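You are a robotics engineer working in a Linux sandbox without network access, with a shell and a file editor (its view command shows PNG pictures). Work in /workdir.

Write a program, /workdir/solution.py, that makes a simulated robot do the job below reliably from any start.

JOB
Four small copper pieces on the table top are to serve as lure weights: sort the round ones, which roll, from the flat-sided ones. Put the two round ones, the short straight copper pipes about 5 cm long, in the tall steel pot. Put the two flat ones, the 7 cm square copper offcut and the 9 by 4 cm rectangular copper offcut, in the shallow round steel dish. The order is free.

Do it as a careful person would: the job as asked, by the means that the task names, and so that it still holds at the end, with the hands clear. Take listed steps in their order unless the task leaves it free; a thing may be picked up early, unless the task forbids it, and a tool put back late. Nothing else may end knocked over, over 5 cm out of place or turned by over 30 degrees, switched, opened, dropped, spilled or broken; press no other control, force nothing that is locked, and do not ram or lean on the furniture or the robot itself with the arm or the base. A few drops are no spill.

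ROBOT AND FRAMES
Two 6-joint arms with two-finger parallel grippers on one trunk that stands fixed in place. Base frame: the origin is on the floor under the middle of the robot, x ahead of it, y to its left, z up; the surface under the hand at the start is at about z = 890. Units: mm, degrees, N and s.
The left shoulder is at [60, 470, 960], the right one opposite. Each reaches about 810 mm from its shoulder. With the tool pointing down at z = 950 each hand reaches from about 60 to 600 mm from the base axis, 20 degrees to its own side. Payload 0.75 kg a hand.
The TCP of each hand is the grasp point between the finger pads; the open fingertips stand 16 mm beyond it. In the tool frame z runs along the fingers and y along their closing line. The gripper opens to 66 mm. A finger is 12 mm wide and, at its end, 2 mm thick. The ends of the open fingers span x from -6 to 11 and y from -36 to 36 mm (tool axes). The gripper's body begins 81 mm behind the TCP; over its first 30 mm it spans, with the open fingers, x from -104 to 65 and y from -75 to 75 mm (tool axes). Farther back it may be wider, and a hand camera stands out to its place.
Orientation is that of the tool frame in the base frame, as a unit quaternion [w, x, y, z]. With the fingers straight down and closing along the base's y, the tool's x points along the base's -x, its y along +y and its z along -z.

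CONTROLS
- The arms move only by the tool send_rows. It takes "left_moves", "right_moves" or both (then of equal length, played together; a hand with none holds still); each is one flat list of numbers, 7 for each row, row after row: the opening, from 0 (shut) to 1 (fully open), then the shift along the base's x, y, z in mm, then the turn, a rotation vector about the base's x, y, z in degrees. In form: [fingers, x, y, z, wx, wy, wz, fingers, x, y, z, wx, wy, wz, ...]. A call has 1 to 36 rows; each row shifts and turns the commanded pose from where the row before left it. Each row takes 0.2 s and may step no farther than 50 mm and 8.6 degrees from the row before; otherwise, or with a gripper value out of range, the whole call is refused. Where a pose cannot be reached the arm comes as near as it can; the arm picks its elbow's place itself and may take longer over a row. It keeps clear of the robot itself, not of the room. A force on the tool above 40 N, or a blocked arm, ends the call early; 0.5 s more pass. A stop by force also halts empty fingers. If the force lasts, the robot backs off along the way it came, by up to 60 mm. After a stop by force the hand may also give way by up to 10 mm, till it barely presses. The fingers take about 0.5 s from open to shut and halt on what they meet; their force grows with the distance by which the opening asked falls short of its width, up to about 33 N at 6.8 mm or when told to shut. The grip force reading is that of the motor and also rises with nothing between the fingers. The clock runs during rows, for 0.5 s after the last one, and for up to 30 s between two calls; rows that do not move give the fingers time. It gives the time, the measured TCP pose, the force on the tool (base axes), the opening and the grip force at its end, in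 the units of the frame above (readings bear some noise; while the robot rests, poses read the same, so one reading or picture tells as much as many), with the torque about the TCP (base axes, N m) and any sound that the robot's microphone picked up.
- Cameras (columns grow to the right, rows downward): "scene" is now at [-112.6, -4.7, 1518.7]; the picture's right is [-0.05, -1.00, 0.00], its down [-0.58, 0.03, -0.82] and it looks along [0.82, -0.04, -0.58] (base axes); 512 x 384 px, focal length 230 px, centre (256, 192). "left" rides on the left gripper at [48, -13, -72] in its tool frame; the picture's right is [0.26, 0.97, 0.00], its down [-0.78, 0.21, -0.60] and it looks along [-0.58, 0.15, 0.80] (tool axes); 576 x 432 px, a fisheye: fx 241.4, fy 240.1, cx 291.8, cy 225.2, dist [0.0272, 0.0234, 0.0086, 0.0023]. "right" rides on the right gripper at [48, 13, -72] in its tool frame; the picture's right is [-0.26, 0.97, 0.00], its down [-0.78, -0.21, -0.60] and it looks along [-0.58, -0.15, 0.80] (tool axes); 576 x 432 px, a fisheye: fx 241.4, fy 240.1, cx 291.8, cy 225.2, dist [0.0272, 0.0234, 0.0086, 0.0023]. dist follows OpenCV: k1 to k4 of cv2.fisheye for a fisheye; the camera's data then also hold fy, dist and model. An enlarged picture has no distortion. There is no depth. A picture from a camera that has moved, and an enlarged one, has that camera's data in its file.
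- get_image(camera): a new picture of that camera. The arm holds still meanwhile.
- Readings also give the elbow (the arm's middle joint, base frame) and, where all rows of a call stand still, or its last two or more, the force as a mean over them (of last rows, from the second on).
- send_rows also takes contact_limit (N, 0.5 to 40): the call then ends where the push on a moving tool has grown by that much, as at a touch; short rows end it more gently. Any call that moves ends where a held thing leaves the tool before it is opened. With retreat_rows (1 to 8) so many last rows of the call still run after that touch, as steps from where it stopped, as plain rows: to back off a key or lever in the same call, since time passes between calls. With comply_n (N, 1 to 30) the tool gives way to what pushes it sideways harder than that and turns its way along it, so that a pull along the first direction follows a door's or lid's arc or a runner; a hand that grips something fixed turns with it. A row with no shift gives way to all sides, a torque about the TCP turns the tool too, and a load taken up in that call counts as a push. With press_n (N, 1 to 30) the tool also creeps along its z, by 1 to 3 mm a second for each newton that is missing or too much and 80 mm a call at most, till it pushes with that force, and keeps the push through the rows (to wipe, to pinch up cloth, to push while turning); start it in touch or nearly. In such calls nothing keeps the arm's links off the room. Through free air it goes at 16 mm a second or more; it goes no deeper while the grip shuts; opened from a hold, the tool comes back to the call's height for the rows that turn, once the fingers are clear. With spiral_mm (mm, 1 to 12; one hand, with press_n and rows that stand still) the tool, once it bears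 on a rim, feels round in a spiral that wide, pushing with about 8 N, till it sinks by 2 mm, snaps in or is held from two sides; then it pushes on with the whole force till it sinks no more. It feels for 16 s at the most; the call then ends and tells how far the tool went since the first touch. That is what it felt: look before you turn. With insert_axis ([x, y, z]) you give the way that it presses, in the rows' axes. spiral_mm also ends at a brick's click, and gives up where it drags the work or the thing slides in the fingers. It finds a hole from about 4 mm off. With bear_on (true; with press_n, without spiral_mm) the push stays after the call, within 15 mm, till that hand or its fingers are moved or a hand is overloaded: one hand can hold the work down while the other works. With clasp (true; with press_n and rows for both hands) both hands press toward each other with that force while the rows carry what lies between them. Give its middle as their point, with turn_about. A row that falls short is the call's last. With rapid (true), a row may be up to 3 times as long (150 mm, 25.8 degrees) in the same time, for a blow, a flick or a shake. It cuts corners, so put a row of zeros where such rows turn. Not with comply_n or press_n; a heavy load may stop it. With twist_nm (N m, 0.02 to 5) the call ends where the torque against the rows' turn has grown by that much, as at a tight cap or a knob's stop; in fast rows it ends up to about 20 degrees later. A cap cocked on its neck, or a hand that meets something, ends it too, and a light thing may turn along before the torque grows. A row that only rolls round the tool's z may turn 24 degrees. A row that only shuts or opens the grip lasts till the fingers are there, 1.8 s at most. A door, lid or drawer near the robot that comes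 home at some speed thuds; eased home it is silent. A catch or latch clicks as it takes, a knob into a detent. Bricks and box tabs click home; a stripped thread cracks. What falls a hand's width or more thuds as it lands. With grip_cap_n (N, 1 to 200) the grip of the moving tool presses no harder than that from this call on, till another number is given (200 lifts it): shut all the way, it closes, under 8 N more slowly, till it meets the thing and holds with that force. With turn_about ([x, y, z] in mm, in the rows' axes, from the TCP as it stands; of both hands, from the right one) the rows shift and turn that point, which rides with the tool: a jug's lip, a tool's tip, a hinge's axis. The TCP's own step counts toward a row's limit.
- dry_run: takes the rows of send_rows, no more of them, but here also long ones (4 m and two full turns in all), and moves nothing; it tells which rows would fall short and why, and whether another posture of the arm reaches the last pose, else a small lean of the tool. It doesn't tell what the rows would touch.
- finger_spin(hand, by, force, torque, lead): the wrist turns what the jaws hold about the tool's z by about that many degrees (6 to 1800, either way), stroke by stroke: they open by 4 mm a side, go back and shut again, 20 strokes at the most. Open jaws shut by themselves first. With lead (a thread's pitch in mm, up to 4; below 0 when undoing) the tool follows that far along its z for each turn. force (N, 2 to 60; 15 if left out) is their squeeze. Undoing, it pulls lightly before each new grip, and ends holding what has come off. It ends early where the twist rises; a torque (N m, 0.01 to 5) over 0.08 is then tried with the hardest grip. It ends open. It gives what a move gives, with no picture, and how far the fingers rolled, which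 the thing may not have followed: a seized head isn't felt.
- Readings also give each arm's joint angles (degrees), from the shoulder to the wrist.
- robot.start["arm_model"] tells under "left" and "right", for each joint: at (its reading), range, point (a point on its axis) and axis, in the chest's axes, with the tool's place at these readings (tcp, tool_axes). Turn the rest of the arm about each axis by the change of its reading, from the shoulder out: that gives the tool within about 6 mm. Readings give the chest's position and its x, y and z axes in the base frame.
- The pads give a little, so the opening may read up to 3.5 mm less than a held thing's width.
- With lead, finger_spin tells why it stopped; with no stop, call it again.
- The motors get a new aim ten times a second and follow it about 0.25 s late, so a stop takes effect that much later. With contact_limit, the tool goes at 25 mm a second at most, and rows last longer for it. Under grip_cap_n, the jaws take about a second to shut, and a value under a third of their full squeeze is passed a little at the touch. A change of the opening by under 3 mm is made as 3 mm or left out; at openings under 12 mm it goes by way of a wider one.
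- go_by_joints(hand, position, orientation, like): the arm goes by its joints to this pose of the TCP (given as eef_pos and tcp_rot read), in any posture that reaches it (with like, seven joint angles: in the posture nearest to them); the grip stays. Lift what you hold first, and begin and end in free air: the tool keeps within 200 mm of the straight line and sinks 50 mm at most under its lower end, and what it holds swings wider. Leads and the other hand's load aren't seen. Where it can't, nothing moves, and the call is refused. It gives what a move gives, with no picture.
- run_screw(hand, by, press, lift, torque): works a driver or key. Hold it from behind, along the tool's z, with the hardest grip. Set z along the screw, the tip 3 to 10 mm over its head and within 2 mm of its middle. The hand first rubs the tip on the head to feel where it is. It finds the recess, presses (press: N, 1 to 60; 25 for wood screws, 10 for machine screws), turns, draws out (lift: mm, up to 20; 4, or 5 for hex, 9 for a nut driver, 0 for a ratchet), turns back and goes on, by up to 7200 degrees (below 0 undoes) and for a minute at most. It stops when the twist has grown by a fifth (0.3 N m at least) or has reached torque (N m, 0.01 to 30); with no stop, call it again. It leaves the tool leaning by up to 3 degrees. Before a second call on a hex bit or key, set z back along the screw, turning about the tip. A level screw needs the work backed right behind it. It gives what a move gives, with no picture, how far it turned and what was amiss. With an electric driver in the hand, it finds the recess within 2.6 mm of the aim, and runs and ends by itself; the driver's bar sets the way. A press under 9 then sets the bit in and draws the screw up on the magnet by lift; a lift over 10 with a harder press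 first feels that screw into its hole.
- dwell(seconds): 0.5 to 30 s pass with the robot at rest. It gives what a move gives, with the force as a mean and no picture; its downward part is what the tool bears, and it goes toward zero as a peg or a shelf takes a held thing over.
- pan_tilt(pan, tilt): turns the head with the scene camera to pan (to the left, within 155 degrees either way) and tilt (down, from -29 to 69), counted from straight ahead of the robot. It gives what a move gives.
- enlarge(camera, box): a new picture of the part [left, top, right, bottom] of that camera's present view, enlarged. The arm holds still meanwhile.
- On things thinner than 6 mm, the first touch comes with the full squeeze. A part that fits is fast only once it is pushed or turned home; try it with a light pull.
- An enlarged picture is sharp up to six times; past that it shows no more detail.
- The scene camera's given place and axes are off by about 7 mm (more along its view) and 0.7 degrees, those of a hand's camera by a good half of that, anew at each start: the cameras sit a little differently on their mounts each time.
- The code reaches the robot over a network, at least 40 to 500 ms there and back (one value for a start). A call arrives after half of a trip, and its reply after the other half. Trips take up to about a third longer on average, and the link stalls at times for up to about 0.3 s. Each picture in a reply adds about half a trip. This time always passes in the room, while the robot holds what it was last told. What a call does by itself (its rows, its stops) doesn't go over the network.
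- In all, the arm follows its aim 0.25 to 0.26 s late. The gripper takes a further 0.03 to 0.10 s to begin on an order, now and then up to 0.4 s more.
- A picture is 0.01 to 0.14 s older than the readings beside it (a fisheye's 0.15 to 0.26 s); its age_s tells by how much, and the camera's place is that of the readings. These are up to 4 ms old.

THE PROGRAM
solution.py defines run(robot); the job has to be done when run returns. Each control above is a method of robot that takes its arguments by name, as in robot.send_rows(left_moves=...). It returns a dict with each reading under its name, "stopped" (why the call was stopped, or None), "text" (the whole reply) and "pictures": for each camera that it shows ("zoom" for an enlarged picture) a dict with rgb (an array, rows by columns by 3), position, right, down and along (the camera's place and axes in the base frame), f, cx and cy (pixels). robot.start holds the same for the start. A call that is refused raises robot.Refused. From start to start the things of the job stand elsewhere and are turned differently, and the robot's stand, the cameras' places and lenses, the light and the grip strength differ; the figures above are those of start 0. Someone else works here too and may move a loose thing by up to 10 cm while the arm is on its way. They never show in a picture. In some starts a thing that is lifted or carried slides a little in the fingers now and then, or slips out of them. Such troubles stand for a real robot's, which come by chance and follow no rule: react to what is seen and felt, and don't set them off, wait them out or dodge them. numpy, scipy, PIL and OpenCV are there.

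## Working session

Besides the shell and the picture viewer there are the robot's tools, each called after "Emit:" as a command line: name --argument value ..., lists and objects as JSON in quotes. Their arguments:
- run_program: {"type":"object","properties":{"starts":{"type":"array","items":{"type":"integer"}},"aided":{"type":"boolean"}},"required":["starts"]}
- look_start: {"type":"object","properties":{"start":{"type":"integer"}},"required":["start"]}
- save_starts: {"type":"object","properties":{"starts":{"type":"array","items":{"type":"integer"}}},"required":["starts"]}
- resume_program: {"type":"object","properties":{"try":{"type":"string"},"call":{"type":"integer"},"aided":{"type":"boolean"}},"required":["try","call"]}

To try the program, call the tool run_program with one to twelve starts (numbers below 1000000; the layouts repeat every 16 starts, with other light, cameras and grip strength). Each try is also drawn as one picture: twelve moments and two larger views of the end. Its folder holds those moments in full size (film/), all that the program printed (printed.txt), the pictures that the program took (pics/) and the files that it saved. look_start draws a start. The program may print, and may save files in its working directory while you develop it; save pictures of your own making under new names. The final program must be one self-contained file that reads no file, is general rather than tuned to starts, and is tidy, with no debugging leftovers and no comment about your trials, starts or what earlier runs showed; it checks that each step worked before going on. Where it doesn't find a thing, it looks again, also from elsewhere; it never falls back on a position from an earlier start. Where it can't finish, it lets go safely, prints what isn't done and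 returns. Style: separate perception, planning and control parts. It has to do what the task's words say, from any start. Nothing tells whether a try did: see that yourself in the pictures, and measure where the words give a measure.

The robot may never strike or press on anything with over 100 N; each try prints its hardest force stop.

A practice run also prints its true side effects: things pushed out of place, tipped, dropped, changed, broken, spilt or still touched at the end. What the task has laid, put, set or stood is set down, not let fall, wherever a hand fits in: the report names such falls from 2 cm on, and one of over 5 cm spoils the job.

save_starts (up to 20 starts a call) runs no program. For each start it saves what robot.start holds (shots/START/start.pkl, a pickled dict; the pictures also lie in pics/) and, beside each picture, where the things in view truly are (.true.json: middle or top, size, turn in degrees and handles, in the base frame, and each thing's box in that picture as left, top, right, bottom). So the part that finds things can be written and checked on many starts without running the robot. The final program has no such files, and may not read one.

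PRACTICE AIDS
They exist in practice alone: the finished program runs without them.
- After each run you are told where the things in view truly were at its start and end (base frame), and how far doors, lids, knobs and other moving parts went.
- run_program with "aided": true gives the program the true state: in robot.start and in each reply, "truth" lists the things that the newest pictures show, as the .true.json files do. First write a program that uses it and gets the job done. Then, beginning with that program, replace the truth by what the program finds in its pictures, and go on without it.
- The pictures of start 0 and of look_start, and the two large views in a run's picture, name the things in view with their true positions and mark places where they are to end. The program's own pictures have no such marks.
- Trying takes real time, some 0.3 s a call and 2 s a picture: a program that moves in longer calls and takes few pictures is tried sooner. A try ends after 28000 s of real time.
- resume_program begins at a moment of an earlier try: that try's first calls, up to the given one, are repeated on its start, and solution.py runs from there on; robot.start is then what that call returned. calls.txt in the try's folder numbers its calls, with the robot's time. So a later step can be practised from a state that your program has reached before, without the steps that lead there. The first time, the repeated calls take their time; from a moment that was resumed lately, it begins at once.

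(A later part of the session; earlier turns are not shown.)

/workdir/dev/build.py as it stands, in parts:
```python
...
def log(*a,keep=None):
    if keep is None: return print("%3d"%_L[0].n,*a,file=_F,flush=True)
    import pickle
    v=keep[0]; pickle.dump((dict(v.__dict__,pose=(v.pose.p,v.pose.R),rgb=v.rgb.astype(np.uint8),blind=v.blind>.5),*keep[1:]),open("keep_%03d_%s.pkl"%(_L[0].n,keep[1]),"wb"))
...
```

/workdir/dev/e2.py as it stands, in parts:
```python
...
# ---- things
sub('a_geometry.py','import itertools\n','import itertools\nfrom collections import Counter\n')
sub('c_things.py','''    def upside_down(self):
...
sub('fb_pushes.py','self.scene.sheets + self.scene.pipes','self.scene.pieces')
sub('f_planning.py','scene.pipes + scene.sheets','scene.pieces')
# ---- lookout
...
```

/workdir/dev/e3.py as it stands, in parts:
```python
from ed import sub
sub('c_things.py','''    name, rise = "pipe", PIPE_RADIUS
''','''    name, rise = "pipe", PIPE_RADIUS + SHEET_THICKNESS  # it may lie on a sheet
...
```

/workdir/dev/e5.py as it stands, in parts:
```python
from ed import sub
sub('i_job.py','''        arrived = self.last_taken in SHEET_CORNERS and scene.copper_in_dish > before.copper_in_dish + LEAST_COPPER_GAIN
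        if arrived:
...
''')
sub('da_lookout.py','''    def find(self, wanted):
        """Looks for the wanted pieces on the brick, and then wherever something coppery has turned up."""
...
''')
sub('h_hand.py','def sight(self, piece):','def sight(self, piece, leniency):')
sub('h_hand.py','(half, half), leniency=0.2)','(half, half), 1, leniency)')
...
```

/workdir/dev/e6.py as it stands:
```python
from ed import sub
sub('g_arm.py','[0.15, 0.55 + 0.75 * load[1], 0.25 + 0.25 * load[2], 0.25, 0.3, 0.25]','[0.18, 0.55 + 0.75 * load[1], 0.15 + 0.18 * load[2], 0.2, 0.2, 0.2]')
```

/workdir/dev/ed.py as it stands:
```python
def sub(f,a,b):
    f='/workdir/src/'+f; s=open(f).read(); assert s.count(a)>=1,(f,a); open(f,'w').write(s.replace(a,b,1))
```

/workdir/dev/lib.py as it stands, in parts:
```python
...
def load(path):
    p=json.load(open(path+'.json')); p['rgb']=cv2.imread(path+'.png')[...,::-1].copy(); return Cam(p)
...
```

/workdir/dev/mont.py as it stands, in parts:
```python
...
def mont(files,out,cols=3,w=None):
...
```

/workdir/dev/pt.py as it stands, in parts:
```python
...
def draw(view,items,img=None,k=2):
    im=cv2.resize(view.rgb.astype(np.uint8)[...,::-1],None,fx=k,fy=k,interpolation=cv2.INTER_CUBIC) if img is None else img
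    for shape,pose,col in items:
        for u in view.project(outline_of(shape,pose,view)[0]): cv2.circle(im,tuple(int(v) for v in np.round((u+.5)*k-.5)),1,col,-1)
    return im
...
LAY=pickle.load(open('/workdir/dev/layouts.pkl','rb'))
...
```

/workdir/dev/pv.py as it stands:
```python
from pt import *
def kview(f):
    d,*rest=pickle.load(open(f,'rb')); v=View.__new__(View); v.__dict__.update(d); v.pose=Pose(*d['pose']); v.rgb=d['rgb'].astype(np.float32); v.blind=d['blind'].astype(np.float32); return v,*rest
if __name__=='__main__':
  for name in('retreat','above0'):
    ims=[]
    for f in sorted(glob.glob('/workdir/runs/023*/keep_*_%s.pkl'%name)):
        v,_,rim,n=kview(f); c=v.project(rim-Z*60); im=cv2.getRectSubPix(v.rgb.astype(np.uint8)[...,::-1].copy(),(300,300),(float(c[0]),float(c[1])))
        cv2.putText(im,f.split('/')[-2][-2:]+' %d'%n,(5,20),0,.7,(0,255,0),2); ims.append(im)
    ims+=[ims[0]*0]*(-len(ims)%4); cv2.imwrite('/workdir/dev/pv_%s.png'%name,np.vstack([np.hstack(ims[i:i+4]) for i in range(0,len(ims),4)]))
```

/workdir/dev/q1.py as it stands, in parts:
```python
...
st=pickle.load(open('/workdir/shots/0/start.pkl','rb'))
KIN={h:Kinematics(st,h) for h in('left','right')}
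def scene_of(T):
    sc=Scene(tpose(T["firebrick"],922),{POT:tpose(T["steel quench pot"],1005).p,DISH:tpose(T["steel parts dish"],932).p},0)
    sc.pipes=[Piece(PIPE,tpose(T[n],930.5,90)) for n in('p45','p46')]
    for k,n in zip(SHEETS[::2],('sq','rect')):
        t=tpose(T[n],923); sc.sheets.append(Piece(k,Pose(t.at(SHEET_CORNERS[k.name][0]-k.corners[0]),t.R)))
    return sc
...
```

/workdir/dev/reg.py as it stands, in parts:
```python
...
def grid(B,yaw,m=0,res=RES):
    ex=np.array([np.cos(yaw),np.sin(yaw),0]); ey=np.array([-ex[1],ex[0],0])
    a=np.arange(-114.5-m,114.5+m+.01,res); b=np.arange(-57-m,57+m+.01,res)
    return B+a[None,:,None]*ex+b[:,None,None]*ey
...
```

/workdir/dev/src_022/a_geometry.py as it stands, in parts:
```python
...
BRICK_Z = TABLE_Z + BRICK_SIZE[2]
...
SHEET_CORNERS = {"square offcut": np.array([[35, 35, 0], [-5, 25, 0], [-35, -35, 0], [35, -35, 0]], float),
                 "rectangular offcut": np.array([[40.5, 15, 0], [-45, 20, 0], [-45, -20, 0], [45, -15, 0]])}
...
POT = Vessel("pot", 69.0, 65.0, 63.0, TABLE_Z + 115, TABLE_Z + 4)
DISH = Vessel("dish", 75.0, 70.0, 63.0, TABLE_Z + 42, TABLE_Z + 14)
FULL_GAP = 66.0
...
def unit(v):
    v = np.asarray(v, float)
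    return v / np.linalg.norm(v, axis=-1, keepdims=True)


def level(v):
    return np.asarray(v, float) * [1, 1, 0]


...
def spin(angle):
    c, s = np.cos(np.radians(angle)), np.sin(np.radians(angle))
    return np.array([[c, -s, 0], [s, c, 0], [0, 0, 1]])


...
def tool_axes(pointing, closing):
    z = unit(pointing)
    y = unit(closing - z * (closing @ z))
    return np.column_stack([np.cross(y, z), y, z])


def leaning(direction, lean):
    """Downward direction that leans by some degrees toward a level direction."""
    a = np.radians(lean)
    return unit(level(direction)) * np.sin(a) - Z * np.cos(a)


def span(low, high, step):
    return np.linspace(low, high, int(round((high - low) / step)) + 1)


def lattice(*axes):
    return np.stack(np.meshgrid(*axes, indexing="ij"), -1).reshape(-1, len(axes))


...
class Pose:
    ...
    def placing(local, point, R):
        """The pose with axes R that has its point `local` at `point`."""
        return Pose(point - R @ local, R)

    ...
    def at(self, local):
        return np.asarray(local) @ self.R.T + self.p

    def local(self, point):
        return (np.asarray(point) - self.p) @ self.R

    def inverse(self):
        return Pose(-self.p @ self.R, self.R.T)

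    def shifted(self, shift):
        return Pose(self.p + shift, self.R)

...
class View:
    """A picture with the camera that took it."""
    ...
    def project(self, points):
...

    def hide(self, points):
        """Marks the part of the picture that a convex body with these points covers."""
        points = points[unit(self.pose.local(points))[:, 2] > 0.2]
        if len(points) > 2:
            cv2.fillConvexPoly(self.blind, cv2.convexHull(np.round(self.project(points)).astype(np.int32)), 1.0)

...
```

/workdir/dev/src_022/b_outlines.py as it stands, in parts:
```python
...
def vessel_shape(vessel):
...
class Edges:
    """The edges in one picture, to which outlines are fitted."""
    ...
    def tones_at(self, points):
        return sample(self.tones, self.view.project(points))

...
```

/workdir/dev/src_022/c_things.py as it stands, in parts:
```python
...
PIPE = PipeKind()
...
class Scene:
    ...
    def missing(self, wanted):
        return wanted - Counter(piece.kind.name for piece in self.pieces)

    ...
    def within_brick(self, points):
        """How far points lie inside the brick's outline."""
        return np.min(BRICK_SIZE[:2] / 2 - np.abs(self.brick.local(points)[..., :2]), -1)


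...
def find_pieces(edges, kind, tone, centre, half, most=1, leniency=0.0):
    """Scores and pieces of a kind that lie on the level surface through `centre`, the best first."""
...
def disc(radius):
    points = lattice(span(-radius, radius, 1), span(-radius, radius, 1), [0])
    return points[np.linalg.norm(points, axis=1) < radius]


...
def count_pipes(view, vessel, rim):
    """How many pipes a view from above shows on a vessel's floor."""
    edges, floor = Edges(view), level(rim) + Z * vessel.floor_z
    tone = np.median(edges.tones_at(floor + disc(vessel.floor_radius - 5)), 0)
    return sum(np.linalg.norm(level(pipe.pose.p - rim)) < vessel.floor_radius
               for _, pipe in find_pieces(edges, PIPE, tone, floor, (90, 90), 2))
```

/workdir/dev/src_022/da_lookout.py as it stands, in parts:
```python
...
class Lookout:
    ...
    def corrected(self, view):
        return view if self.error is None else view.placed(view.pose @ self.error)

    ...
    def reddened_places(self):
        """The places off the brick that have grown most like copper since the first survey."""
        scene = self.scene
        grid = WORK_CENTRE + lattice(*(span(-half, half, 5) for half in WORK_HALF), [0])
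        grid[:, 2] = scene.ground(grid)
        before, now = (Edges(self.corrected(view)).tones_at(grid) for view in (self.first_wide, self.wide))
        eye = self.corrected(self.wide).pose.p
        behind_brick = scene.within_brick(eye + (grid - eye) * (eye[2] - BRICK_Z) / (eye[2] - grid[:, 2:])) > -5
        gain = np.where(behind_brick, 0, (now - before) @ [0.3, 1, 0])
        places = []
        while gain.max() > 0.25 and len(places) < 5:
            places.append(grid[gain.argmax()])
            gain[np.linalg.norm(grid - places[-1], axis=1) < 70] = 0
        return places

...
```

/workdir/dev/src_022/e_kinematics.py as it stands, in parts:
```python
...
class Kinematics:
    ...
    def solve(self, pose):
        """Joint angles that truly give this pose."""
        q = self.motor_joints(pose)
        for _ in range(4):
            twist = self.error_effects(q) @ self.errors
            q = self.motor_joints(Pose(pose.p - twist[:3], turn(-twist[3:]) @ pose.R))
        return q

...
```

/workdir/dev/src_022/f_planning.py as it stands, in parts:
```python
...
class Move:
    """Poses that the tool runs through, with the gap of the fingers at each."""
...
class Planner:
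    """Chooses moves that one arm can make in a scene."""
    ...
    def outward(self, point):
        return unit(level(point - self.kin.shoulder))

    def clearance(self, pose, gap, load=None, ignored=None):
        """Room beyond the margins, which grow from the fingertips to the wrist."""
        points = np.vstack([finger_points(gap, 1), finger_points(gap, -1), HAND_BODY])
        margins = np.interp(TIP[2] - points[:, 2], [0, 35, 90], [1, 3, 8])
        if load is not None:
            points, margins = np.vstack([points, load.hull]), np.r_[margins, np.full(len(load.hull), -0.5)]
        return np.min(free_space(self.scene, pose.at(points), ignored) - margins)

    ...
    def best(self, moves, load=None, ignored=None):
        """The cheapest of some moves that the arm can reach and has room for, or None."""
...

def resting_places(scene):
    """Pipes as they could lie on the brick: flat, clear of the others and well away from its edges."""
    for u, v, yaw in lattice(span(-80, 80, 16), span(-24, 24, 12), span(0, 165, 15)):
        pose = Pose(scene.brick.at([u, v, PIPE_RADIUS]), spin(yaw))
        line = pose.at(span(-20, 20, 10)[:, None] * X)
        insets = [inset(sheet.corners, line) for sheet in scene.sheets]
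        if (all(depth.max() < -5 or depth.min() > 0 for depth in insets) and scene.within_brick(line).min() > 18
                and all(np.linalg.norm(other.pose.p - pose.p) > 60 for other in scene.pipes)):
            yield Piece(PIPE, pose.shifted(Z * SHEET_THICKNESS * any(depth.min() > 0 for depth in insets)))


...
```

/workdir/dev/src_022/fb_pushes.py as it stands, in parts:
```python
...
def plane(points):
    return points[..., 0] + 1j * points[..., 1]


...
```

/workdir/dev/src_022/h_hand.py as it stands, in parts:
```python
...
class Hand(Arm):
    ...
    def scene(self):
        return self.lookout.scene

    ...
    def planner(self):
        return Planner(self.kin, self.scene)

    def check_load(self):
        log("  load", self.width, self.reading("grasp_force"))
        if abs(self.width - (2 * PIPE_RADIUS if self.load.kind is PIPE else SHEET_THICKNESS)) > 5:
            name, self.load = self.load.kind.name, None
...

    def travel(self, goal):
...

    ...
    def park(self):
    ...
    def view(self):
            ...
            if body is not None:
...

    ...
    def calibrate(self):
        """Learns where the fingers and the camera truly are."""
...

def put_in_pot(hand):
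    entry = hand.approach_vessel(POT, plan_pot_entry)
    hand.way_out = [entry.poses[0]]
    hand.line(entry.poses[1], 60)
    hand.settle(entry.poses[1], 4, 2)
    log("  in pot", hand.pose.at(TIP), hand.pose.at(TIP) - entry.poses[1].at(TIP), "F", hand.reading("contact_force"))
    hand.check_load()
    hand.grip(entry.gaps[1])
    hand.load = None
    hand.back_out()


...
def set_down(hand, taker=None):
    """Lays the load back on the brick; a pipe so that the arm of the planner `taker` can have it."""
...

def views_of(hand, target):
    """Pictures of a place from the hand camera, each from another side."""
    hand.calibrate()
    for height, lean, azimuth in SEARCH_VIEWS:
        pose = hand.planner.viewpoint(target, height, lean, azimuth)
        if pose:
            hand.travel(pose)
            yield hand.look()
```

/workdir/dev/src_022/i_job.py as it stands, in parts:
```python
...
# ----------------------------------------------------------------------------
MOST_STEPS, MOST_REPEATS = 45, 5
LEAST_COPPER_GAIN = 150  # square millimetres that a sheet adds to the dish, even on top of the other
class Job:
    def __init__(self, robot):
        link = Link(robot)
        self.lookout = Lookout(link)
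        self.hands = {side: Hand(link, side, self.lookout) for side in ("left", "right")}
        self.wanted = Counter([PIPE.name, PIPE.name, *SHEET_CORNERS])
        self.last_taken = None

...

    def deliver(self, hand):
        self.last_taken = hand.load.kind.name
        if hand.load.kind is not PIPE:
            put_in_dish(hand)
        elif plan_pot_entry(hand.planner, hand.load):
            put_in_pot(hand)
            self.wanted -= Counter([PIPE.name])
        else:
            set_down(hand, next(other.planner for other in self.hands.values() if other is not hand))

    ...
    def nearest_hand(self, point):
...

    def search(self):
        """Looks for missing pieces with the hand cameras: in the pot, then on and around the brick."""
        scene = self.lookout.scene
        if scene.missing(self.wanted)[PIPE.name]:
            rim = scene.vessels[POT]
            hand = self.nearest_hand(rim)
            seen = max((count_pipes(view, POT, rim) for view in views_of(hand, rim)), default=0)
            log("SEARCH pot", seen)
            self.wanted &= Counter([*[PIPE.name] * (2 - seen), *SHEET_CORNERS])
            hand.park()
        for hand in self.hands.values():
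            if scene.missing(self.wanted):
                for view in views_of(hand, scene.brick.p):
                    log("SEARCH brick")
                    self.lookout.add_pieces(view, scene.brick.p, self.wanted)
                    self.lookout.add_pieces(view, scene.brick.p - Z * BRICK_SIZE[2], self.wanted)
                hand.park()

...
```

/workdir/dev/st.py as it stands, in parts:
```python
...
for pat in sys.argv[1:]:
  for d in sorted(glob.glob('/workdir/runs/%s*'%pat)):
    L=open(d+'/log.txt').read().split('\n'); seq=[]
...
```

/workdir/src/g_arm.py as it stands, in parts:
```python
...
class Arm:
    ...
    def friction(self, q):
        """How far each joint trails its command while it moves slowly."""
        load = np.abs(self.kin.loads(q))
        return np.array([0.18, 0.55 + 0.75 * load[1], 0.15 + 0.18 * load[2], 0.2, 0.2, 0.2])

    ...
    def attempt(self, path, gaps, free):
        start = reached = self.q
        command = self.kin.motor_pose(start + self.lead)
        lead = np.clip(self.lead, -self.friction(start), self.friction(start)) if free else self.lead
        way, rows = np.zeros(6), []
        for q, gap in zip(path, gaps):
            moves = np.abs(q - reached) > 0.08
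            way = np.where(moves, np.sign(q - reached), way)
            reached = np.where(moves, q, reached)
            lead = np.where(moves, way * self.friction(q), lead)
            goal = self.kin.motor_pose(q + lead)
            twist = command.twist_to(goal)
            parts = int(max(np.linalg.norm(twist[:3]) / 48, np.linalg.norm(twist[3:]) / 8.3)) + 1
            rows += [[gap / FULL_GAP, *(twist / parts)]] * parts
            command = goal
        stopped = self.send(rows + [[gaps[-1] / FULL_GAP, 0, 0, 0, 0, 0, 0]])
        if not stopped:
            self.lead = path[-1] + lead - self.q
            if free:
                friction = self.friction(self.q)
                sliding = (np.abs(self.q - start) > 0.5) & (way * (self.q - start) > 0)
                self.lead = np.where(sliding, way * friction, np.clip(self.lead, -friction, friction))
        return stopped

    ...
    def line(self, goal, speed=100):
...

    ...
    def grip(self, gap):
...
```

```bash
cd /workdir/dev; cat > e7.py <<'E'
from ed import sub
sub('g_arm.py','0.15 + 0.18 * load[2], 0.2, 0.2, 0.2]','0.2 + 0.2 * load[2], 0.2, 0.2, 0.2]')
sub('g_arm.py','lead = np.clip(self.lead, -self.friction(start), self.friction(start)) if free else self.lead','lead = np.zeros(6) if free else self.lead')
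sub('a_geometry.py','''    def hide(self, points):''','''    def along_rays(self, points, height):
        """Where the lines of sight to some points cross a level plane."""
        eye = self.pose.p
        return eye + (points - eye) * (eye[2] - height) / (eye[2] - points[..., 2:])

    def hide(self, points):''')
sub('da_lookout.py','''        eye = self.corrected(self.wide).pose.p
        behind_brick = scene.within_brick(eye + (grid - eye) * (eye[2] - BRICK_Z) / (eye[2] - grid[:, 2:])) > -5
''','''        behind_brick = scene.within_brick(self.corrected(self.wide).along_rays(grid, BRICK_Z)) > -5
''')
sub('c_things.py','''    """How many pipes a view from above shows on a vessel's floor."""
    edges, floor = Edges(view), level(rim) + Z * vessel.floor_z
    tone = np.median(edges.tones_at(floor + disc(vessel.floor_radius - 5)), 0)
    return sum(np.linalg.norm(level(pipe.pose.p - rim)) < vessel.floor_radius
               for _, pipe in find_pieces(edges, PIPE, tone, floor, (90, 90), 2))''','''    """How many pipes a view through a vessel's opening shows on its floor."""
    edges, floor = Edges(view), level(rim) + Z * vessel.floor_z
    tone = np.median(edges.tones_at(floor + disc(vessel.floor_radius - 5)), 0)
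    middles = [pipe.pose.p for _, pipe in find_pieces(edges, PIPE, tone, floor, (90, 90), 2)]
    return sum(np.linalg.norm(level([middle, view.along_rays(middle, rim[2])] - rim), axis=1).max() < vessel.rim_radius
               for middle in middles)''')
sub('f_planning.py','''def resting_places(scene):''','''def plan_pot_view(planner, mount):
    """A move to where the hand camera sees most of the pot's floor."""
    rim = planner.scene.vessels[POT]
    way, moves = planner.outward(rim), []
    for lean, roll, back, rise in lattice(span(0, 75, 15), span(-135, 135, 45), span(0, 90, 15), (100, 130, 160)):
        R = tool_axes(leaning(way, lean), np.cross(Z, way)) @ spin(roll)
        pose = Pose.placing(mount.p, rim - way * back + Z * rise, R)
        floor = unit((pose @ mount).local(level(rim) + Z * POT.floor_z))
        if abs(floor[0]) < 0.55 and -0.55 < floor[1] < 0.1:  # in the picture and above the fingers
            moves.append(Move([pose], [FULL_GAP], 50 * back / rise + rise / 20))
    return planner.best([move for move in moves if planner.clearance(move.poses[0], FULL_GAP) > 25])


def resting_places(scene):''')
sub('h_hand.py','''def views_of(hand, target):''','''def views_into_pot(hand):
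    """Pictures from where the hand is, and then from right above the pot."""
    yield hand.view()
    hand.calibrate()
    move = plan_pot_view(hand.planner, hand.mount)
    if move:
        hand.travel(move.poses[0])
        hand.grip(FULL_GAP)
        yield hand.view()


def views_of(hand, target):''')
sub('i_job.py','''            put_in_pot(hand)
            self.wanted -= Counter([PIPE.name])
''','''            put_in_pot(hand)
            self.check_pot(hand)
''')
sub('i_job.py','''    def deliver(self, hand):''','''    def check_pot(self, hand):
        """Books a pipe if the hand camera shows more of them in the pot than are booked."""
        booked = PIPE_COUNT - self.wanted[PIPE.name]
        if any(count_pipes(view, POT, self.lookout.scene.vessels[POT]) > booked for view in views_into_pot(hand)):
            self.wanted -= Counter([PIPE.name])
        log("  pot", booked, "->", PIPE_COUNT - self.wanted[PIPE.name])

    def deliver(self, hand):''')
sub('i_job.py','''        if scene.missing(self.wanted)[PIPE.name]:
            rim = scene.vessels[POT]
            hand = self.nearest_hand(rim)
            seen = max((count_pipes(view, POT, rim) for view in views_of(hand, rim)), default=0)
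            log("SEARCH pot", seen)
            self.wanted &= Counter([*[PIPE.name] * (2 - seen), *SHEET_CORNERS])
            hand.park()
''','''        for _ in range(scene.missing(self.wanted)[PIPE.name]):
            hand = self.nearest_hand(scene.vessels[POT])
            self.check_pot(hand)
            hand.park()
''')
sub('i_job.py','Counter([PIPE.name, PIPE.name, *SHEET_CORNERS])','Counter([*[PIPE.name] * PIPE_COUNT, *SHEET_CORNERS])')
sub('i_job.py','MOST_STEPS, MOST_REPEATS','PIPE_COUNT = 2\nMOST_STEPS, MOST_REPEATS')
E
python3 e7.py; python3 build.py; cat > q7.py <<'E'
from q1 import *
MT={}
for h in KIN:
    w,*xyz=st[h+'_tcp_rot']; MT[h]=Pose(np.array(st[h+'_eef_pos']),Rotation.from_quat([*xyz,w]).as_matrix()).inverse()@View(st['pictures'][h]).pose
for s,T in LAY.items():
    sc=scene_of(T); out=[s]; t0=time.time()
    for h,k in KIN.items():
        m=plan_pot_view(Planner(k,sc),MT[h]); 
        if not m: out+=[h[0],None]; continue
        c=(m.poses[0]@MT[h]).p-sc.vessels[POT]; out+=[h[0],'%.0f/%.0f'%(np.hypot(*c[:2]),c[2]),k.solve(m.poses[0]).round().astype(int).tolist()]
    print(*out,'%.1fs'%(time.time()-t0))
E
python3 q7.py
```

```text
0 l 90/160 [-39, 37, 48, -4, 35, -130] r 75/160 [36, 30, 60, 5, 30, 129] 1.2s
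1 l 60/160 [-39, 36, 43, -2, 56, -132] r 75/160 [40, 29, 61, 5, 30, 129] 1.0s
2 l 0/130 [-34, 25, 68, -3, 42, -130] r 90/160 [48, 39, 44, 4, 37, 131] 1.0s
3 l 75/160 [-45, 31, 59, -5, 31, -129] r 0/130 [38, 33, 54, 3, 48, 131] 0.9s
4 l 0/130 [-27, 34, 53, -3, 48, -131] r None 0.8s
5 l 0/130 [-38, 25, 67, -3, 43, -131] r 75/160 [47, 31, 59, 5, 31, 130] 0.8s
6 l 0/130 [-43, 36, 50, -3, 50, -131] r 0/130 [44, 39, 43, 2, 53, 132] 0.7s
7 l 75/160 [-48, 36, 49, -4, 35, -130] r 0/130 [36, 24, 69, 3, 42, 131] 0.8s
8 l 0/130 [-40, 29, 53, -3, 68, -84] r 30/160 [51, 36, 44, 2, 56, 132] 0.8s
9 l 75/160 [-42, 28, 63, -5, 29, -129] r 30/160 [39, 35, 44, 2, 55, 132] 0.9s
10 l 75/160 [-25, 28, 62, -5, 29, -129] r None 0.9s
11 l 0/130 [-28, 44, 35, -2, 56, -132] r None 0.9s
12 l 75/160 [-40, 32, 57, -5, 31, -129] r 60/160 [38, 36, 43, 2, 56, 132] 0.9s
13 l 75/160 [-38, 29, 62, -5, 30, -129] r 75/160 [39, 33, 54, 4, 33, 130] 0.9s
14 l 90/160 [-39, 38, 46, -4, 36, -130] r 75/160 [36, 33, 55, 4, 32, 130] 0.9s
15 l 0/130 [-35, 21, 66, -3, 64, -83] r 75/160 [53, 33, 55, 4, 32, 130] 0.8s
```

```bash
cd /workdir/dev; cat > x7.py <<'E'
_vip=views_into_pot
def views_into_pot(hand):
    for i,v in enumerate(_vip(hand)):
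        rim=hand.scene.vessels[POT]; log("POTVIEW",i,"seen",count_pipes(v,POT,rim)); log(keep=(v,"pot%d"%i,rim,0))
        if i: yield v
_deliver=Job.deliver; _n=[0]
def deliver(s,hand):
    if hand.load.kind is PIPE:
        _n[0]+=1; sc=s.lookout.scene; d=sc.vessels[DISH]; P=sc.vessels[POT]
        key=min({0:(614,-32),2:(539,112),3:(538,-54),10:(678,140),12:(587,-11),15:(465,123)}.items(),key=lambda kv:np.hypot(*(P[:2]-kv[1])))[0]
        if _n[0]==1:
            log("SCENARIO",key)
            if key in(0,10): return set_down(hand,next(o.planner for o in s.hands.values() if o is not hand))
            if key==3 : where=level(d)+Z*935
            if key==12: where=level(sc.brick.p+P)/2+Y*50+Z*945
            if key==2: where=sc.brick.at([-175,0,25])
            if key==15: where=sc.brick.at([0,20,25])
            hand.travel(Pose(where+Z*30,hand.pose.R)); hand.line(Pose(where,hand.pose.R)); hand.grip(30); hand.way_out=[hand.pose.shifted(Z*50)]; hand.grip(0.0); hand.check_load()
    _deliver(s,hand)
Job.deliver=deliver
E
python3 build.py x7.py
```

```text
(no output)
```

Emit:
run_program --starts '[96,98,99,106,108,111]'

```text
start 96: the program ran to its end; ended at 750 s after 372 calls; force stops 0; side effects: none; picture: runs/024_start96/film.png
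truly, at the start (base frame, mm): short copper pipe middle [413.0, 125.0, 930.0], turned -162.0 degrees; steel quench pot middle [614.0, -32.0, 948.0], turned -146.0 degrees; short copper pipe middle [363.0, 8.0, 930.0], turned 77.0 degrees; copper offcut middle [363.0, 18.0, 922.0], turned 167.0 degrees; dish top [430.0, -176.0, 904.0], turned -90.0 degrees; copper offcut middle [404.0, 120.0, 922.0], turned -162.0 degrees; wooden mallet middle [410.0, -396.0, 920.0], turned -86.0 degrees; firebrick middle [390.0, 44.0, 906.0], turned -90.0 degrees; steel parts dish middle [430.0, -176.0, 911.0], turned -90.0 degrees
truly, at the end (base frame, mm): steel quench pot middle [614.0, -32.0, 948.0], turned -146.0 degrees; copper offcut middle [436.0, -171.0, 904.0], turned -170.0 degrees; dish top [430.0, -176.0, 904.0], turned -90.0 degrees; copper offcut middle [441.0, -178.0, 905.0], turned 104.0 degrees; wooden mallet middle [410.0, -396.0, 920.0], turned -86.0 degrees; steel parts dish middle [430.0, -176.0, 911.0], turned -90.0 degrees; first bend of the curved copper strip middle [603.0, 422.0, 890.0], turned to 0.0 degrees (shut 0.0, open 70.0); second bend of the curved copper strip middle [604.0, 377.0, 890.0], turned to 0.0 degrees (shut 0.0, open 70.0); third bend of the curved copper strip middle [608.0, 331.0, 890.0], turned to 0.0 degrees (shut 0.0, open 70.0); curved copper strip middle [614.0, 286.0, 890.0], turned -90.0 degrees; firebrick middle [390.0, 44.0, 906.0], turned -90.0 degrees; fourth bend of the curved copper strip middle [624.0, 242.0, 890.0], turned to 0.0 degrees (shut 0.0, open 70.0)
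truly, parts that move: first bend of the curved copper strip turns from 0 (shut) to 70 (open) degrees: 0 at the start, 0 to 0 on the way, 0 at the end; second bend of the curved copper strip turns from 0 (shut) to 70 (open) degrees: 0 at the start, 0 to 0 on the way, 0 at the end; third bend of the curved copper strip turns from 0 (shut) to 70 (open) degrees: 0 at the start, 0 to 0 on the way, 0 at the end; fourth bend of the curved copper strip turns from 0 (shut) to 70 (open) degrees: 0 at the start, 0 to 0 on the way, 0 at the end; sixth bend of the curved copper strip turns from 0 (shut) to 70 (open) degrees: 0 at the start, 0 to 0 on the way, 0 at the end; fifth bend of the curved copper strip turns from 0 (shut) to 70 (open) degrees: 0 at the start, 0 to 0 on the way, 0 at the end; twelfth bend of the large copper sheet turns from 0 (shut) to 45 (open) degrees: -0 at the start, -0 to -0 on the way, -0 at the end
Trouble: no piece that is left can be found and reached
Trouble: no piece that is left can be found and reached
Trouble: no piece that is left can be found and reached
Trouble: no piece that is left can be found and reached
Trouble: no piece that is left can be found and reached
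Not done: a pipe is not known to be in the pot.

start 98: the program ran to its end; ended at 657 s after 292 calls; force stops 0; side effects: none; picture: runs/024_start98/film.png
truly, at the start (base frame, mm): short copper pipe middle [340.0, 100.0, 930.0], turned -78.0 degrees; steel quench pot middle [539.0, 112.0, 948.0], turned -14.0 degrees; short copper pipe middle [341.0, 7.0, 930.0], turned -103.0 degrees; copper offcut middle [341.0, -3.0, 922.0], turned -13.0 degrees; dish top [398.0, -130.0, 904.0], turned -90.0 degrees; copper offcut middle [344.0, 91.0, 922.0], turned -78.0 degrees; wooden mallet middle [378.0, -350.0, 920.0], turned -86.0 degrees; firebrick middle [358.0, 90.0, 906.0], turned -90.0 degrees; steel parts dish middle [398.0, -130.0, 911.0], turned -90.0 degrees; red igniter button middle [703.0, -602.0, 1233.0], slid to -0.0 (shut 0.0, open 4.0)
truly, at the end (base frame, mm): steel quench pot middle [539.0, 112.0, 948.0], turned -14.0 degrees; copper offcut middle [412.0, -125.0, 904.0], turned 8.0 degrees; dish top [398.0, -130.0, 904.0], turned -90.0 degrees; copper offcut middle [404.0, -113.0, 906.0], turned -30.0 degrees; wooden mallet middle [378.0, -350.0, 920.0], turned -86.0 degrees; steel parts dish middle [398.0, -130.0, 911.0], turned -90.0 degrees; firebrick middle [358.0, 90.0, 906.0], turned -90.0 degrees; second bend of the curved copper strip middle [604.0, 377.0, 890.0], turned to 0.0 degrees (shut 0.0, open 70.0); first bend of the curved copper strip middle [603.0, 422.0, 890.0], turned to 0.0 degrees (shut 0.0, open 70.0); third bend of the curved copper strip middle [608.0, 331.0, 890.0], turned to 0.0 degrees (shut 0.0, open 70.0); curved copper strip middle [614.0, 286.0, 890.0], turned -90.0 degrees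; fourth bend of the curved copper strip middle [624.0, 242.0, 890.0], turned to 0.0 degrees (shut 0.0, open 70.0)
truly, parts that move: red igniter button slides from 0 (shut) to 4 (open) mm: -0 at the start, -0 to -0 on the way, -0 at the end; first bend of the curved copper strip turns from 0 (shut) to 70 (open) degrees: 0 at the start, 0 to 0 on the way, 0 at the end; second bend of the curved copper strip turns from 0 (shut) to 70 (open) degrees: 0 at the start, 0 to 0 on the way, 0 at the end; third bend of the curved copper strip turns from 0 (shut) to 70 (open) degrees: 0 at the start, 0 to 0 on the way, 0 at the end; fourth bend of the curved copper strip turns from 0 (shut) to 70 (open) degrees: 0 at the start, 0 to 0 on the way, 0 at the end; fifth bend of the curved copper strip turns from 0 (shut) to 70 (open) degrees: 0 at the start, 0 to 0 on the way, 0 at the end; sixth bend of the curved copper strip turns from 0 (shut) to 70 (open) degrees: 0 at the start, 0 to 0 on the way, 0 at the end
Trouble: the pipe is not in the hand
Trouble: no piece that is left can be found and reached
Trouble: no piece that is left can be found and reached
Trouble: no piece that is left can be found and reached
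Trouble: no piece that is left can be found and reached
Trouble: no piece that is left can be found and reached
Not done: a pipe is not known to be in the pot.

start 99: the program ran to its end; ended at 380 s after 190 calls; force stops 0; side effects: none; picture: runs/024_start99/film.png
truly, at the start (base frame, mm): short copper pipe middle [302.0, 73.0, 930.0], turned -19.0 degrees; steel quench pot middle [538.0, -54.0, 948.0], turned 24.0 degrees; short copper pipe middle [341.0, -90.0, 930.0], turned 114.0 degrees; copper offcut middle [335.0, -82.0, 922.0], turned -156.0 degrees; dish top [380.0, -232.0, 904.0], turned -90.0 degrees; copper offcut middle [312.0, 72.0, 922.0], turned -19.0 degrees; firebrick middle [340.0, -12.0, 906.0], turned -90.0 degrees; steel parts dish middle [380.0, -232.0, 911.0], turned -90.0 degrees; first bend of the curved copper strip middle [553.0, 372.0, 890.0], turned to 0.0 degrees (shut 0.0, open 70.0); second bend of the curved copper strip middle [554.0, 327.0, 890.0], turned to 0.0 degrees (shut 0.0, open 70.0); third bend of the curved copper strip middle [558.0, 281.0, 890.0], turned to 0.0 degrees (shut 0.0, open 70.0)
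truly, at the end (base frame, mm): steel quench pot middle [538.0, -54.0, 948.0], turned 24.0 degrees; copper offcut middle [387.0, -234.0, 905.0], turned -163.0 degrees; dish top [380.0, -232.0, 904.0], turned -90.0 degrees; copper offcut middle [394.0, -229.0, 904.0], turned -1.0 degrees; wooden mallet middle [360.0, -452.0, 920.0], turned -86.0 degrees; steel parts dish middle [380.0, -232.0, 911.0], turned -90.0 degrees; first bend of the curved copper strip middle [553.0, 372.0, 890.0], turned to 0.0 degrees (shut 0.0, open 70.0); second bend of the curved copper strip middle [554.0, 327.0, 890.0], turned to 0.0 degrees (shut 0.0, open 70.0); third bend of the curved copper strip middle [558.0, 281.0, 890.0], turned to 0.0 degrees (shut 0.0, open 70.0); curved copper strip middle [564.0, 236.0, 890.0], turned -90.0 degrees; fourth bend of the curved copper strip middle [574.0, 192.0, 890.0], turned to 0.0 degrees (shut 0.0, open 70.0); red igniter button middle [653.0, -652.0, 1233.0], slid to -0.0 (shut 0.0, open 4.0)
truly, parts that move: first bend of the curved copper strip turns from 0 (shut) to 70 (open) degrees: 0 at the start, 0 to 0 on the way, 0 at the end; second bend of the curved copper strip turns from 0 (shut) to 70 (open) degrees: 0 at the start, 0 to 0 on the way, 0 at the end; third bend of the curved copper strip turns from 0 (shut) to 70 (open) degrees: 0 at the start, 0 to 0 on the way, 0 at the end; fourth bend of the curved copper strip turns from 0 (shut) to 70 (open) degrees: 0 at the start, 0 to 0 on the way, 0 at the end; fifth bend of the curved copper strip turns from 0 (shut) to 70 (open) degrees: 0 at the start, 0 to 0 on the way, 0 at the end; sixth bend of the curved copper strip turns from 0 (shut) to 70 (open) degrees: 0 at the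 start, 0 to 0 on the way, 0 at the end; red igniter button slides from 0 (shut) to 4 (open) mm: -0 at the start, -0 to -0 on the way, -0 at the end; twelfth bend of the large copper sheet turns from 0 (shut) to 45 (open) degrees: -0 at the start, -0 to -0 on the way, -0 at the end
Trouble: the pipe is not in the hand
Done: both pipes are in the pot and both offcuts in the dish.

start 106: the program ran to its end; ended at 699 s after 332 calls; force stops 0; side effects: none; picture: runs/024_start106/film.png
truly, at the start (base frame, mm): short copper pipe middle [377.0, 147.0, 930.0], turned -159.0 degrees; steel quench pot middle [678.0, 140.0, 948.0], turned -178.0 degrees; short copper pipe middle [388.0, 86.0, 930.0], turned -69.0 degrees; copper offcut middle [394.0, 77.0, 922.0], turned 21.0 degrees; dish top [430.0, -61.0, 904.0], turned -90.0 degrees; copper offcut middle [368.0, 142.0, 922.0], turned -159.0 degrees; wooden mallet middle [410.0, -281.0, 920.0], turned -86.0 degrees; firebrick middle [390.0, 159.0, 906.0], turned -90.0 degrees; steel parts dish middle [430.0, -61.0, 911.0], turned -90.0 degrees; propane torch middle [705.0, -507.0, 1071.0], turned -160.0 degrees; torch gas valve middle [729.0, -575.0, 1181.0], turned to 0.0 degrees (shut 0.0, open 180.0)
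truly, at the end (base frame, mm): steel quench pot middle [678.0, 140.0, 948.0], turned -178.0 degrees; copper offcut middle [444.0, -61.0, 904.0], turned 3.0 degrees; dish top [430.0, -61.0, 904.0], turned -90.0 degrees; copper offcut middle [439.0, -67.0, 905.0], turned 114.0 degrees; wooden mallet middle [410.0, -281.0, 920.0], turned -86.0 degrees; firebrick middle [392.0, 154.0, 906.0], turned -90.0 degrees; third bend of the curved copper strip middle [608.0, 431.0, 890.0], turned to 0.0 degrees (shut 0.0, open 70.0); second bend of the curved copper strip middle [604.0, 477.0, 890.0], turned to 0.0 degrees (shut 0.0, open 70.0); curved copper strip middle [614.0, 386.0, 890.0], turned -90.0 degrees; first bend of the curved copper strip middle [603.0, 522.0, 890.0], turned to 0.0 degrees (shut 0.0, open 70.0); fourth bend of the curved copper strip middle [624.0, 342.0, 890.0], turned to 0.0 degrees (shut 0.0, open 70.0); fifth bend of the curved copper strip middle [636.0, 298.0, 890.0], turned to 0.0 degrees (shut 0.0, open 70.0); steel parts dish middle [430.0, -61.0, 911.0], turned -90.0 degrees; sixth bend of the curved copper strip middle [650.0, 255.0, 890.0], turned to 0.0 degrees (shut 0.0, open 70.0)
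truly, parts that move: torch gas valve turns from 0 (shut) to 180 (open) degrees: 0 at the start, 0 to 0 on the way, 0 at the end; third bend of the curved copper strip turns from 0 (shut) to 70 (open) degrees: 0 at the start, 0 to 0 on the way, 0 at the end; second bend of the curved copper strip turns from 0 (shut) to 70 (open) degrees: 0 at the start, 0 to 0 on the way, 0 at the end; first bend of the curved copper strip turns from 0 (shut) to 70 (open) degrees: 0 at the start, 0 to 0 on the way, 0 at the end; fourth bend of the curved copper strip turns from 0 (shut) to 70 (open) degrees: 0 at the start, 0 to 0 on the way, 0 at the end; fifth bend of the curved copper strip turns from 0 (shut) to 70 (open) degrees: 0 at the start, 0 to 0 on the way, 0 at the end; sixth bend of the curved copper strip turns from 0 (shut) to 70 (open) degrees: 0 at the start, 0 to 0 on the way, 0 at the end; twelfth bend of the large copper sheet turns from 0 (shut) to 45 (open) degrees: -0 at the start, -0 to -0 on the way, -0 at the end
Trouble: no piece that is left can be found and reached
Trouble: no piece that is left can be found and reached
Trouble: no piece that is left can be found and reached
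Trouble: no piece that is left can be found and reached
Trouble: no piece that is left can be found and reached
Not done: a pipe is not known to be in the pot.
Not done: a pipe is not known to be in the pot.

start 108: the program ran to its end; ended at 398 s after 215 calls; force stops 0; side effects: none; picture: runs/024_start108/film.png
truly, at the start (base frame, mm): short copper pipe middle [323.0, 174.0, 930.0], turned -72.0 degrees; steel quench pot middle [587.0, -11.0, 948.0], turned 50.0 degrees; short copper pipe middle [331.0, 57.0, 930.0], turned 65.0 degrees; copper offcut middle [333.0, 67.0, 922.0], turned 155.0 degrees; dish top [380.0, -132.0, 904.0], turned -90.0 degrees; copper offcut middle [328.0, 165.0, 922.0], turned -72.0 degrees; wooden mallet middle [360.0, -352.0, 920.0], turned -86.0 degrees; firebrick middle [340.0, 88.0, 906.0], turned -90.0 degrees; red igniter button middle [653.0, -552.0, 1233.0], slid to -0.0 (shut 0.0, open 4.0); propane torch middle [655.0, -557.0, 1071.0], turned -160.0 degrees; steel parts dish middle [380.0, -132.0, 911.0], turned -90.0 degrees; torch gas valve middle [679.0, -625.0, 1181.0], turned to 0.0 degrees (shut 0.0, open 180.0)
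truly, at the end (base frame, mm): steel quench pot middle [587.0, -11.0, 948.0], turned 50.0 degrees; copper offcut middle [386.0, -127.0, 904.0], turned 171.0 degrees; dish top [380.0, -132.0, 904.0], turned -90.0 degrees; copper offcut middle [389.0, -109.0, 907.0], turned -47.0 degrees; wooden mallet middle [360.0, -352.0, 920.0], turned -86.0 degrees; second bend of the curved copper strip middle [554.0, 427.0, 890.0], turned to 0.0 degrees (shut 0.0, open 70.0); third bend of the curved copper strip middle [558.0, 381.0, 890.0], turned to 0.0 degrees (shut 0.0, open 70.0); first bend of the curved copper strip middle [553.0, 472.0, 890.0], turned to 0.0 degrees (shut 0.0, open 70.0); curved copper strip middle [564.0, 336.0, 890.0], turned -90.0 degrees; steel parts dish middle [380.0, -132.0, 911.0], turned -90.0 degrees; fourth bend of the curved copper strip middle [574.0, 292.0, 890.0], turned to 0.0 degrees (shut 0.0, open 70.0); firebrick middle [340.0, 88.0, 906.0], turned -90.0 degrees; copper rivet middle [594.0, 510.0, 892.0], turned -135.0 degrees; fifth bend of the curved copper strip middle [586.0, 248.0, 890.0], turned to 0.0 degrees (shut 0.0, open 70.0); copper rivet middle [613.0, 516.0, 894.0], turned 139.0 degrees; sixth bend of the curved copper strip middle [600.0, 205.0, 890.0], turned to 0.0 degrees (shut 0.0, open 70.0)
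truly, parts that move: red igniter button slides from 0 (shut) to 4 (open) mm: -0 at the start, -0 to -0 on the way, -0 at the end; torch gas valve turns from 0 (shut) to 180 (open) degrees: 0 at the start, 0 to 0 on the way, 0 at the end; second bend of the curved copper strip turns from 0 (shut) to 70 (open) degrees: 0 at the start, 0 to 0 on the way, 0 at the end; third bend of the curved copper strip turns from 0 (shut) to 70 (open) degrees: 0 at the start, 0 to 0 on the way, 0 at the end; first bend of the curved copper strip turns from 0 (shut) to 70 (open) degrees: 0 at the start, 0 to 0 on the way, 0 at the end; fourth bend of the curved copper strip turns from 0 (shut) to 70 (open) degrees: 0 at the start, 0 to 0 on the way, 0 at the end; fifth bend of the curved copper strip turns from 0 (shut) to 70 (open) degrees: 0 at the start, 0 to 0 on the way, 0 at the end; sixth bend of the curved copper strip turns from 0 (shut) to 70 (open) degrees: 0 at the start, 0 to 0 on the way, 0 at the end
Trouble: the pipe is not in the hand
Done: both pipes are in the pot and both offcuts in the dish.

start 111: the program ran to its end; ended at 478 s after 215 calls; force stops 0; side effects: none; picture: runs/024_start111/film.png
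truly, at the start (base frame, mm): short copper pipe middle [258.0, 118.0, 930.0], turned -28.0 degrees; steel quench pot middle [465.0, 123.0, 948.0], turned -99.0 degrees; short copper pipe middle [261.0, -40.0, 930.0], turned 85.0 degrees; copper offcut middle [260.0, -30.0, 922.0], turned 175.0 degrees; dish top [308.0, -180.0, 904.0], turned -90.0 degrees; copper offcut middle [268.0, 115.0, 922.0], turned -28.0 degrees; wooden mallet middle [288.0, -400.0, 920.0], turned -86.0 degrees; firebrick middle [268.0, 40.0, 906.0], turned -90.0 degrees; steel parts dish middle [308.0, -180.0, 911.0], turned -90.0 degrees; red igniter button middle [653.0, -652.0, 1233.0], slid to -0.0 (shut 0.0, open 4.0); fourth bend of the curved copper strip middle [574.0, 192.0, 890.0], turned to 0.0 degrees (shut 0.0, open 70.0); curved copper strip middle [564.0, 236.0, 890.0], turned -90.0 degrees; propane torch middle [655.0, -657.0, 1071.0], turned -160.0 degrees; fifth bend of the curved copper strip middle [586.0, 148.0, 890.0], turned to 0.0 degrees (shut 0.0, open 70.0)
truly, at the end (base frame, mm): short copper pipe middle [463.0, 121.0, 902.0], turned 50.0 degrees; steel quench pot middle [465.0, 123.0, 948.0], turned -99.0 degrees; short copper pipe middle [497.0, 154.0, 902.0], turned -135.0 degrees; copper offcut middle [314.0, -174.0, 904.0], turned -161.0 degrees; dish top [308.0, -180.0, 904.0], turned -90.0 degrees; copper offcut middle [315.0, -173.0, 905.0], turned 3.0 degrees; wooden mallet middle [288.0, -400.0, 920.0], turned -86.0 degrees; steel parts dish middle [308.0, -180.0, 911.0], turned -90.0 degrees; first bend of the curved copper strip middle [553.0, 372.0, 890.0], turned to 0.0 degrees (shut 0.0, open 70.0); second bend of the curved copper strip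 middle [554.0, 327.0, 890.0], turned to 0.0 degrees (shut 0.0, open 70.0); third bend of the curved copper strip middle [558.0, 281.0, 890.0], turned to 0.0 degrees (shut 0.0, open 70.0); curved copper strip middle [564.0, 236.0, 890.0], turned -90.0 degrees; firebrick middle [268.0, 40.0, 906.0], turned -90.0 degrees; fourth bend of the curved copper strip middle [574.0, 192.0, 890.0], turned to 0.0 degrees (shut 0.0, open 70.0)
truly, parts that move: red igniter button slides from 0 (shut) to 4 (open) mm: -0 at the start, -0 to -0 on the way, -0 at the end; fourth bend of the curved copper strip turns from 0 (shut) to 70 (open) degrees: 0 at the start, 0 to 0 on the way, 0 at the end; fifth bend of the curved copper strip turns from 0 (shut) to 70 (open) degrees: 0 at the start, 0 to 0 on the way, 0 at the end; first bend of the curved copper strip turns from 0 (shut) to 70 (open) degrees: 0 at the start, 0 to 0 on the way, 0 at the end; second bend of the curved copper strip turns from 0 (shut) to 70 (open) degrees: 0 at the start, 0 to 0 on the way, 0 at the end; third bend of the curved copper strip turns from 0 (shut) to 70 (open) degrees: 0 at the start, 0 to 0 on the way, 0 at the end; sixth bend of the curved copper strip turns from 0 (shut) to 70 (open) degrees: 0 at the start, 0 to 0 on the way, 0 at the end
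Trouble: no piece that is left can be found and reached
Done: both pipes are in the pot and both offcuts in the dish.
```

```bash
cd /workdir; for s in 96 98 106 111; do echo == $s; grep -E 'SCENARIO|POTVIEW|  pot |find pipe|Trouble|PIPE|TEXT' runs/024_start$s/log.txt | head -17 | cut -c1-110; done; python3 dev/st.py 024 | grep -v ^art | head -7;  python3 dev/sh.py 024; cd dev; cat > pv2.py <<'E'
from pv import *
ims=[]
for d in sorted(glob.glob('/workdir/runs/%s*'%sys.argv[1])):
    for f in sorted(glob.glob(d+'/keep_*_pot1.pkl'))[:3]:
        v,_,rim,n=kview(f); c=v.project(rim-Z*80); im=draw(v,[(vessel_shape(POT),Pose(rim,np.eye(3)),(0,255,0))],k=1); im[v.blind>.5]//=2; im=cv2.getRectSubPix(im,(240,240),(float(c[0]),float(c[1])))
        cv2.putText(im,d.split('start')[1]+' %d'%count_pipes(v,POT,rim),(5,20),0,.7,(0,255,0),2); ims.append(im)
mont(ims,'pv.png',5)
E
python3 pv2.py 024
```

```text
== 96
  7   find pipe False 1.32 [359.2  11.9 930.5] 168 922.0
  7   find pipe False 1.23 [408.3 129.9 930.5] 108 922.0
  7 PIPE right
 20 SCENARIO 0
 37   find pipe False 1.26 [375.1  17.9 930.5] 119 922.0
 37   find pipe False 1.19 [408.2 129.8 930.5] 108 922.0
 37 PIPE right
 55 POTVIEW 0 seen 1
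 58 POTVIEW 1 seen 0
 58   pot 0 -> 0
 63   find pipe False 1.22 [408.3 129.8 930.5] 108 922.0
 67 PIPE left
 87 POTVIEW 0 seen 0
 90 POTVIEW 1 seen 0
 90   pot 0 -> 0
245 POTVIEW 0 seen 0
247 POTVIEW 1 seen 1
== 98
  7   find pipe False 1.33 [339.2  16.8 930.5] 168 922.0
  7   find pipe False 1.23 [337.5 110.3 930.5] 12 922.0
  7 PIPE left
 22 SCENARIO 2
 26 Trouble: the pipe is not in the hand
 33   find pipe False 1.16 [337.6 110.3 930.5] 12 922.0
 34   find pipe False 1.33 [355.1 275.2 898.5] 169 890.0
 34 PIPE left
 47 POTVIEW 0 seen 1
 50 POTVIEW 1 seen 0
 50   pot 0 -> 0
 56   find pipe False 1.33 [355.2 275.3 898.5] 169 890.0
 56 PIPE left
 69 POTVIEW 0 seen 1
 72 POTVIEW 1 seen 1
 72   pot 0 -> 1
175 POTVIEW 0 seen 0
== 106
  7   find pipe False 1.32 [370.9 148.3 930.5] 110 922.0
  7   find pipe False 1.28 [382.5  85.8 930.5] 21 922.0
  7 PIPE left
 19 SCENARIO 10
 32   find pipe False 1.38 [406.9 139.  930.5] 59 922.0
 32   find pipe False 1.24 [382.6  86.4 930.5] 21 922.0
 32 PIPE left
 48 TEXT None | ['heard: thud']
 50 POTVIEW 0 seen 1
 53 POTVIEW 1 seen 0
 53   pot 0 -> 0
 58   find pipe False 1.25 [382.6  86.3 930.5] 21 922.0
 58 PIPE left
 73 TEXT None | ['heard: thud']
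 75 POTVIEW 0 seen 0
 78 POTVIEW 1 seen 0
 78   pot 0 -> 0
== 111
  7   find pipe False 1.21 [270.  116.9 930.5] 61 922.0
  7   find pipe False 1.15 [273.8 -41.4 930.5] 176 922.0
  7 PIPE left
 19 SCENARIO 15
 31 POTVIEW 0 seen 1
 34 POTVIEW 1 seen 1
 34   pot 0 -> 1
 39   find pipe False 1.18 [274.  -41.3 930.5] 176 922.0
 39 PIPE left
 55 POTVIEW 0 seen 2
 58 POTVIEW 1 seen 1
 58   pot 1 -> 1
185 POTVIEW 0 seen 0
187 POTVIEW 1 seen 1
187   pot 1 -> 1
202 Trouble: no piece that is left can be found and reached
212 POTVIEW 0 seen 0
rt106 36 [  8.  11. -42.] [  8. -19.  58.] [ 8. -9. 48.] [  8.  -9. -22.]    reach miss 2.0 [0.6 0.2 1.9] F [3.4, -2
rt106 110 [  2. -49.  56.] [ 2. 11. 36.] [  2.  11. -54.] [ 2.  1. 16.]    reach miss 0.7 [ 0.6 -0.3  0. ] F [-0.3
rt106 178 [-1. -5. 24.] [ -1.   5. -46.] [ -1.   5. -26.] [-1.  5. 44.]    reach miss 1.8 [-1.4  0.6 -1. ] F [-2.2
rt108 61 [ 16. -28.  65.] [16. -8. 25.] [-14.  -8. -35.] [-14. -18.  45.]    reach miss 2.0 [-1.6 -1.1 -0.6] F [-17.
rt108 112 [  5. -42. 101.] [  5. -12.  61.] [  5.  -2. -39.] [  5.  -2. -39.]    reach miss 0.8 [-0.4 -0.1  0.7] F [-0.5
rt108 118 [14. 28. 45.] [  4. -22.  -5.] [ -6. -22.  35.] [-6. 18. -5.]    reach miss 1.9 [0.9 0.9 1.4] F [-0.9, -
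rt108 183 [  6. -54. 126.] [ 6.  6. 36.] [  6.   6. -34.] [ 6. 16. 26.]    reach miss 3.7 [-0.7  1.6  3.3] F [1.0,
rt106 132 l squa want [ -1. -26.] -47.0 got [ -2. -26.] -38 brick [ 2. -3. -0.] land z 0.2 F 22
rt106 150 l squa want [-18. -31.] -27.0 got [-19. -25.] -33 brick [ 0. -2.  0.] land z 0.3 F 21
rt111 117 l squa want [-42.  24.] -3.0 got [-14. -15.] 0 brick [0. 0. 0.] land z -0.9 F 18
art96 173 l squa want [ 20. -12.] -26.0 got [  9. -16.] -38 brick [-0.  0.  0.] land z -7.2 F 5
17 pushes; err mm, err deg, drag, len, turn: median [ 2.1  1.   0.1 35.8  9. ] mean [ 5.7  2.6  0.4 33.1 14.2] 90% [ 8.5  7.4  0.7 47.9 33.2]
```

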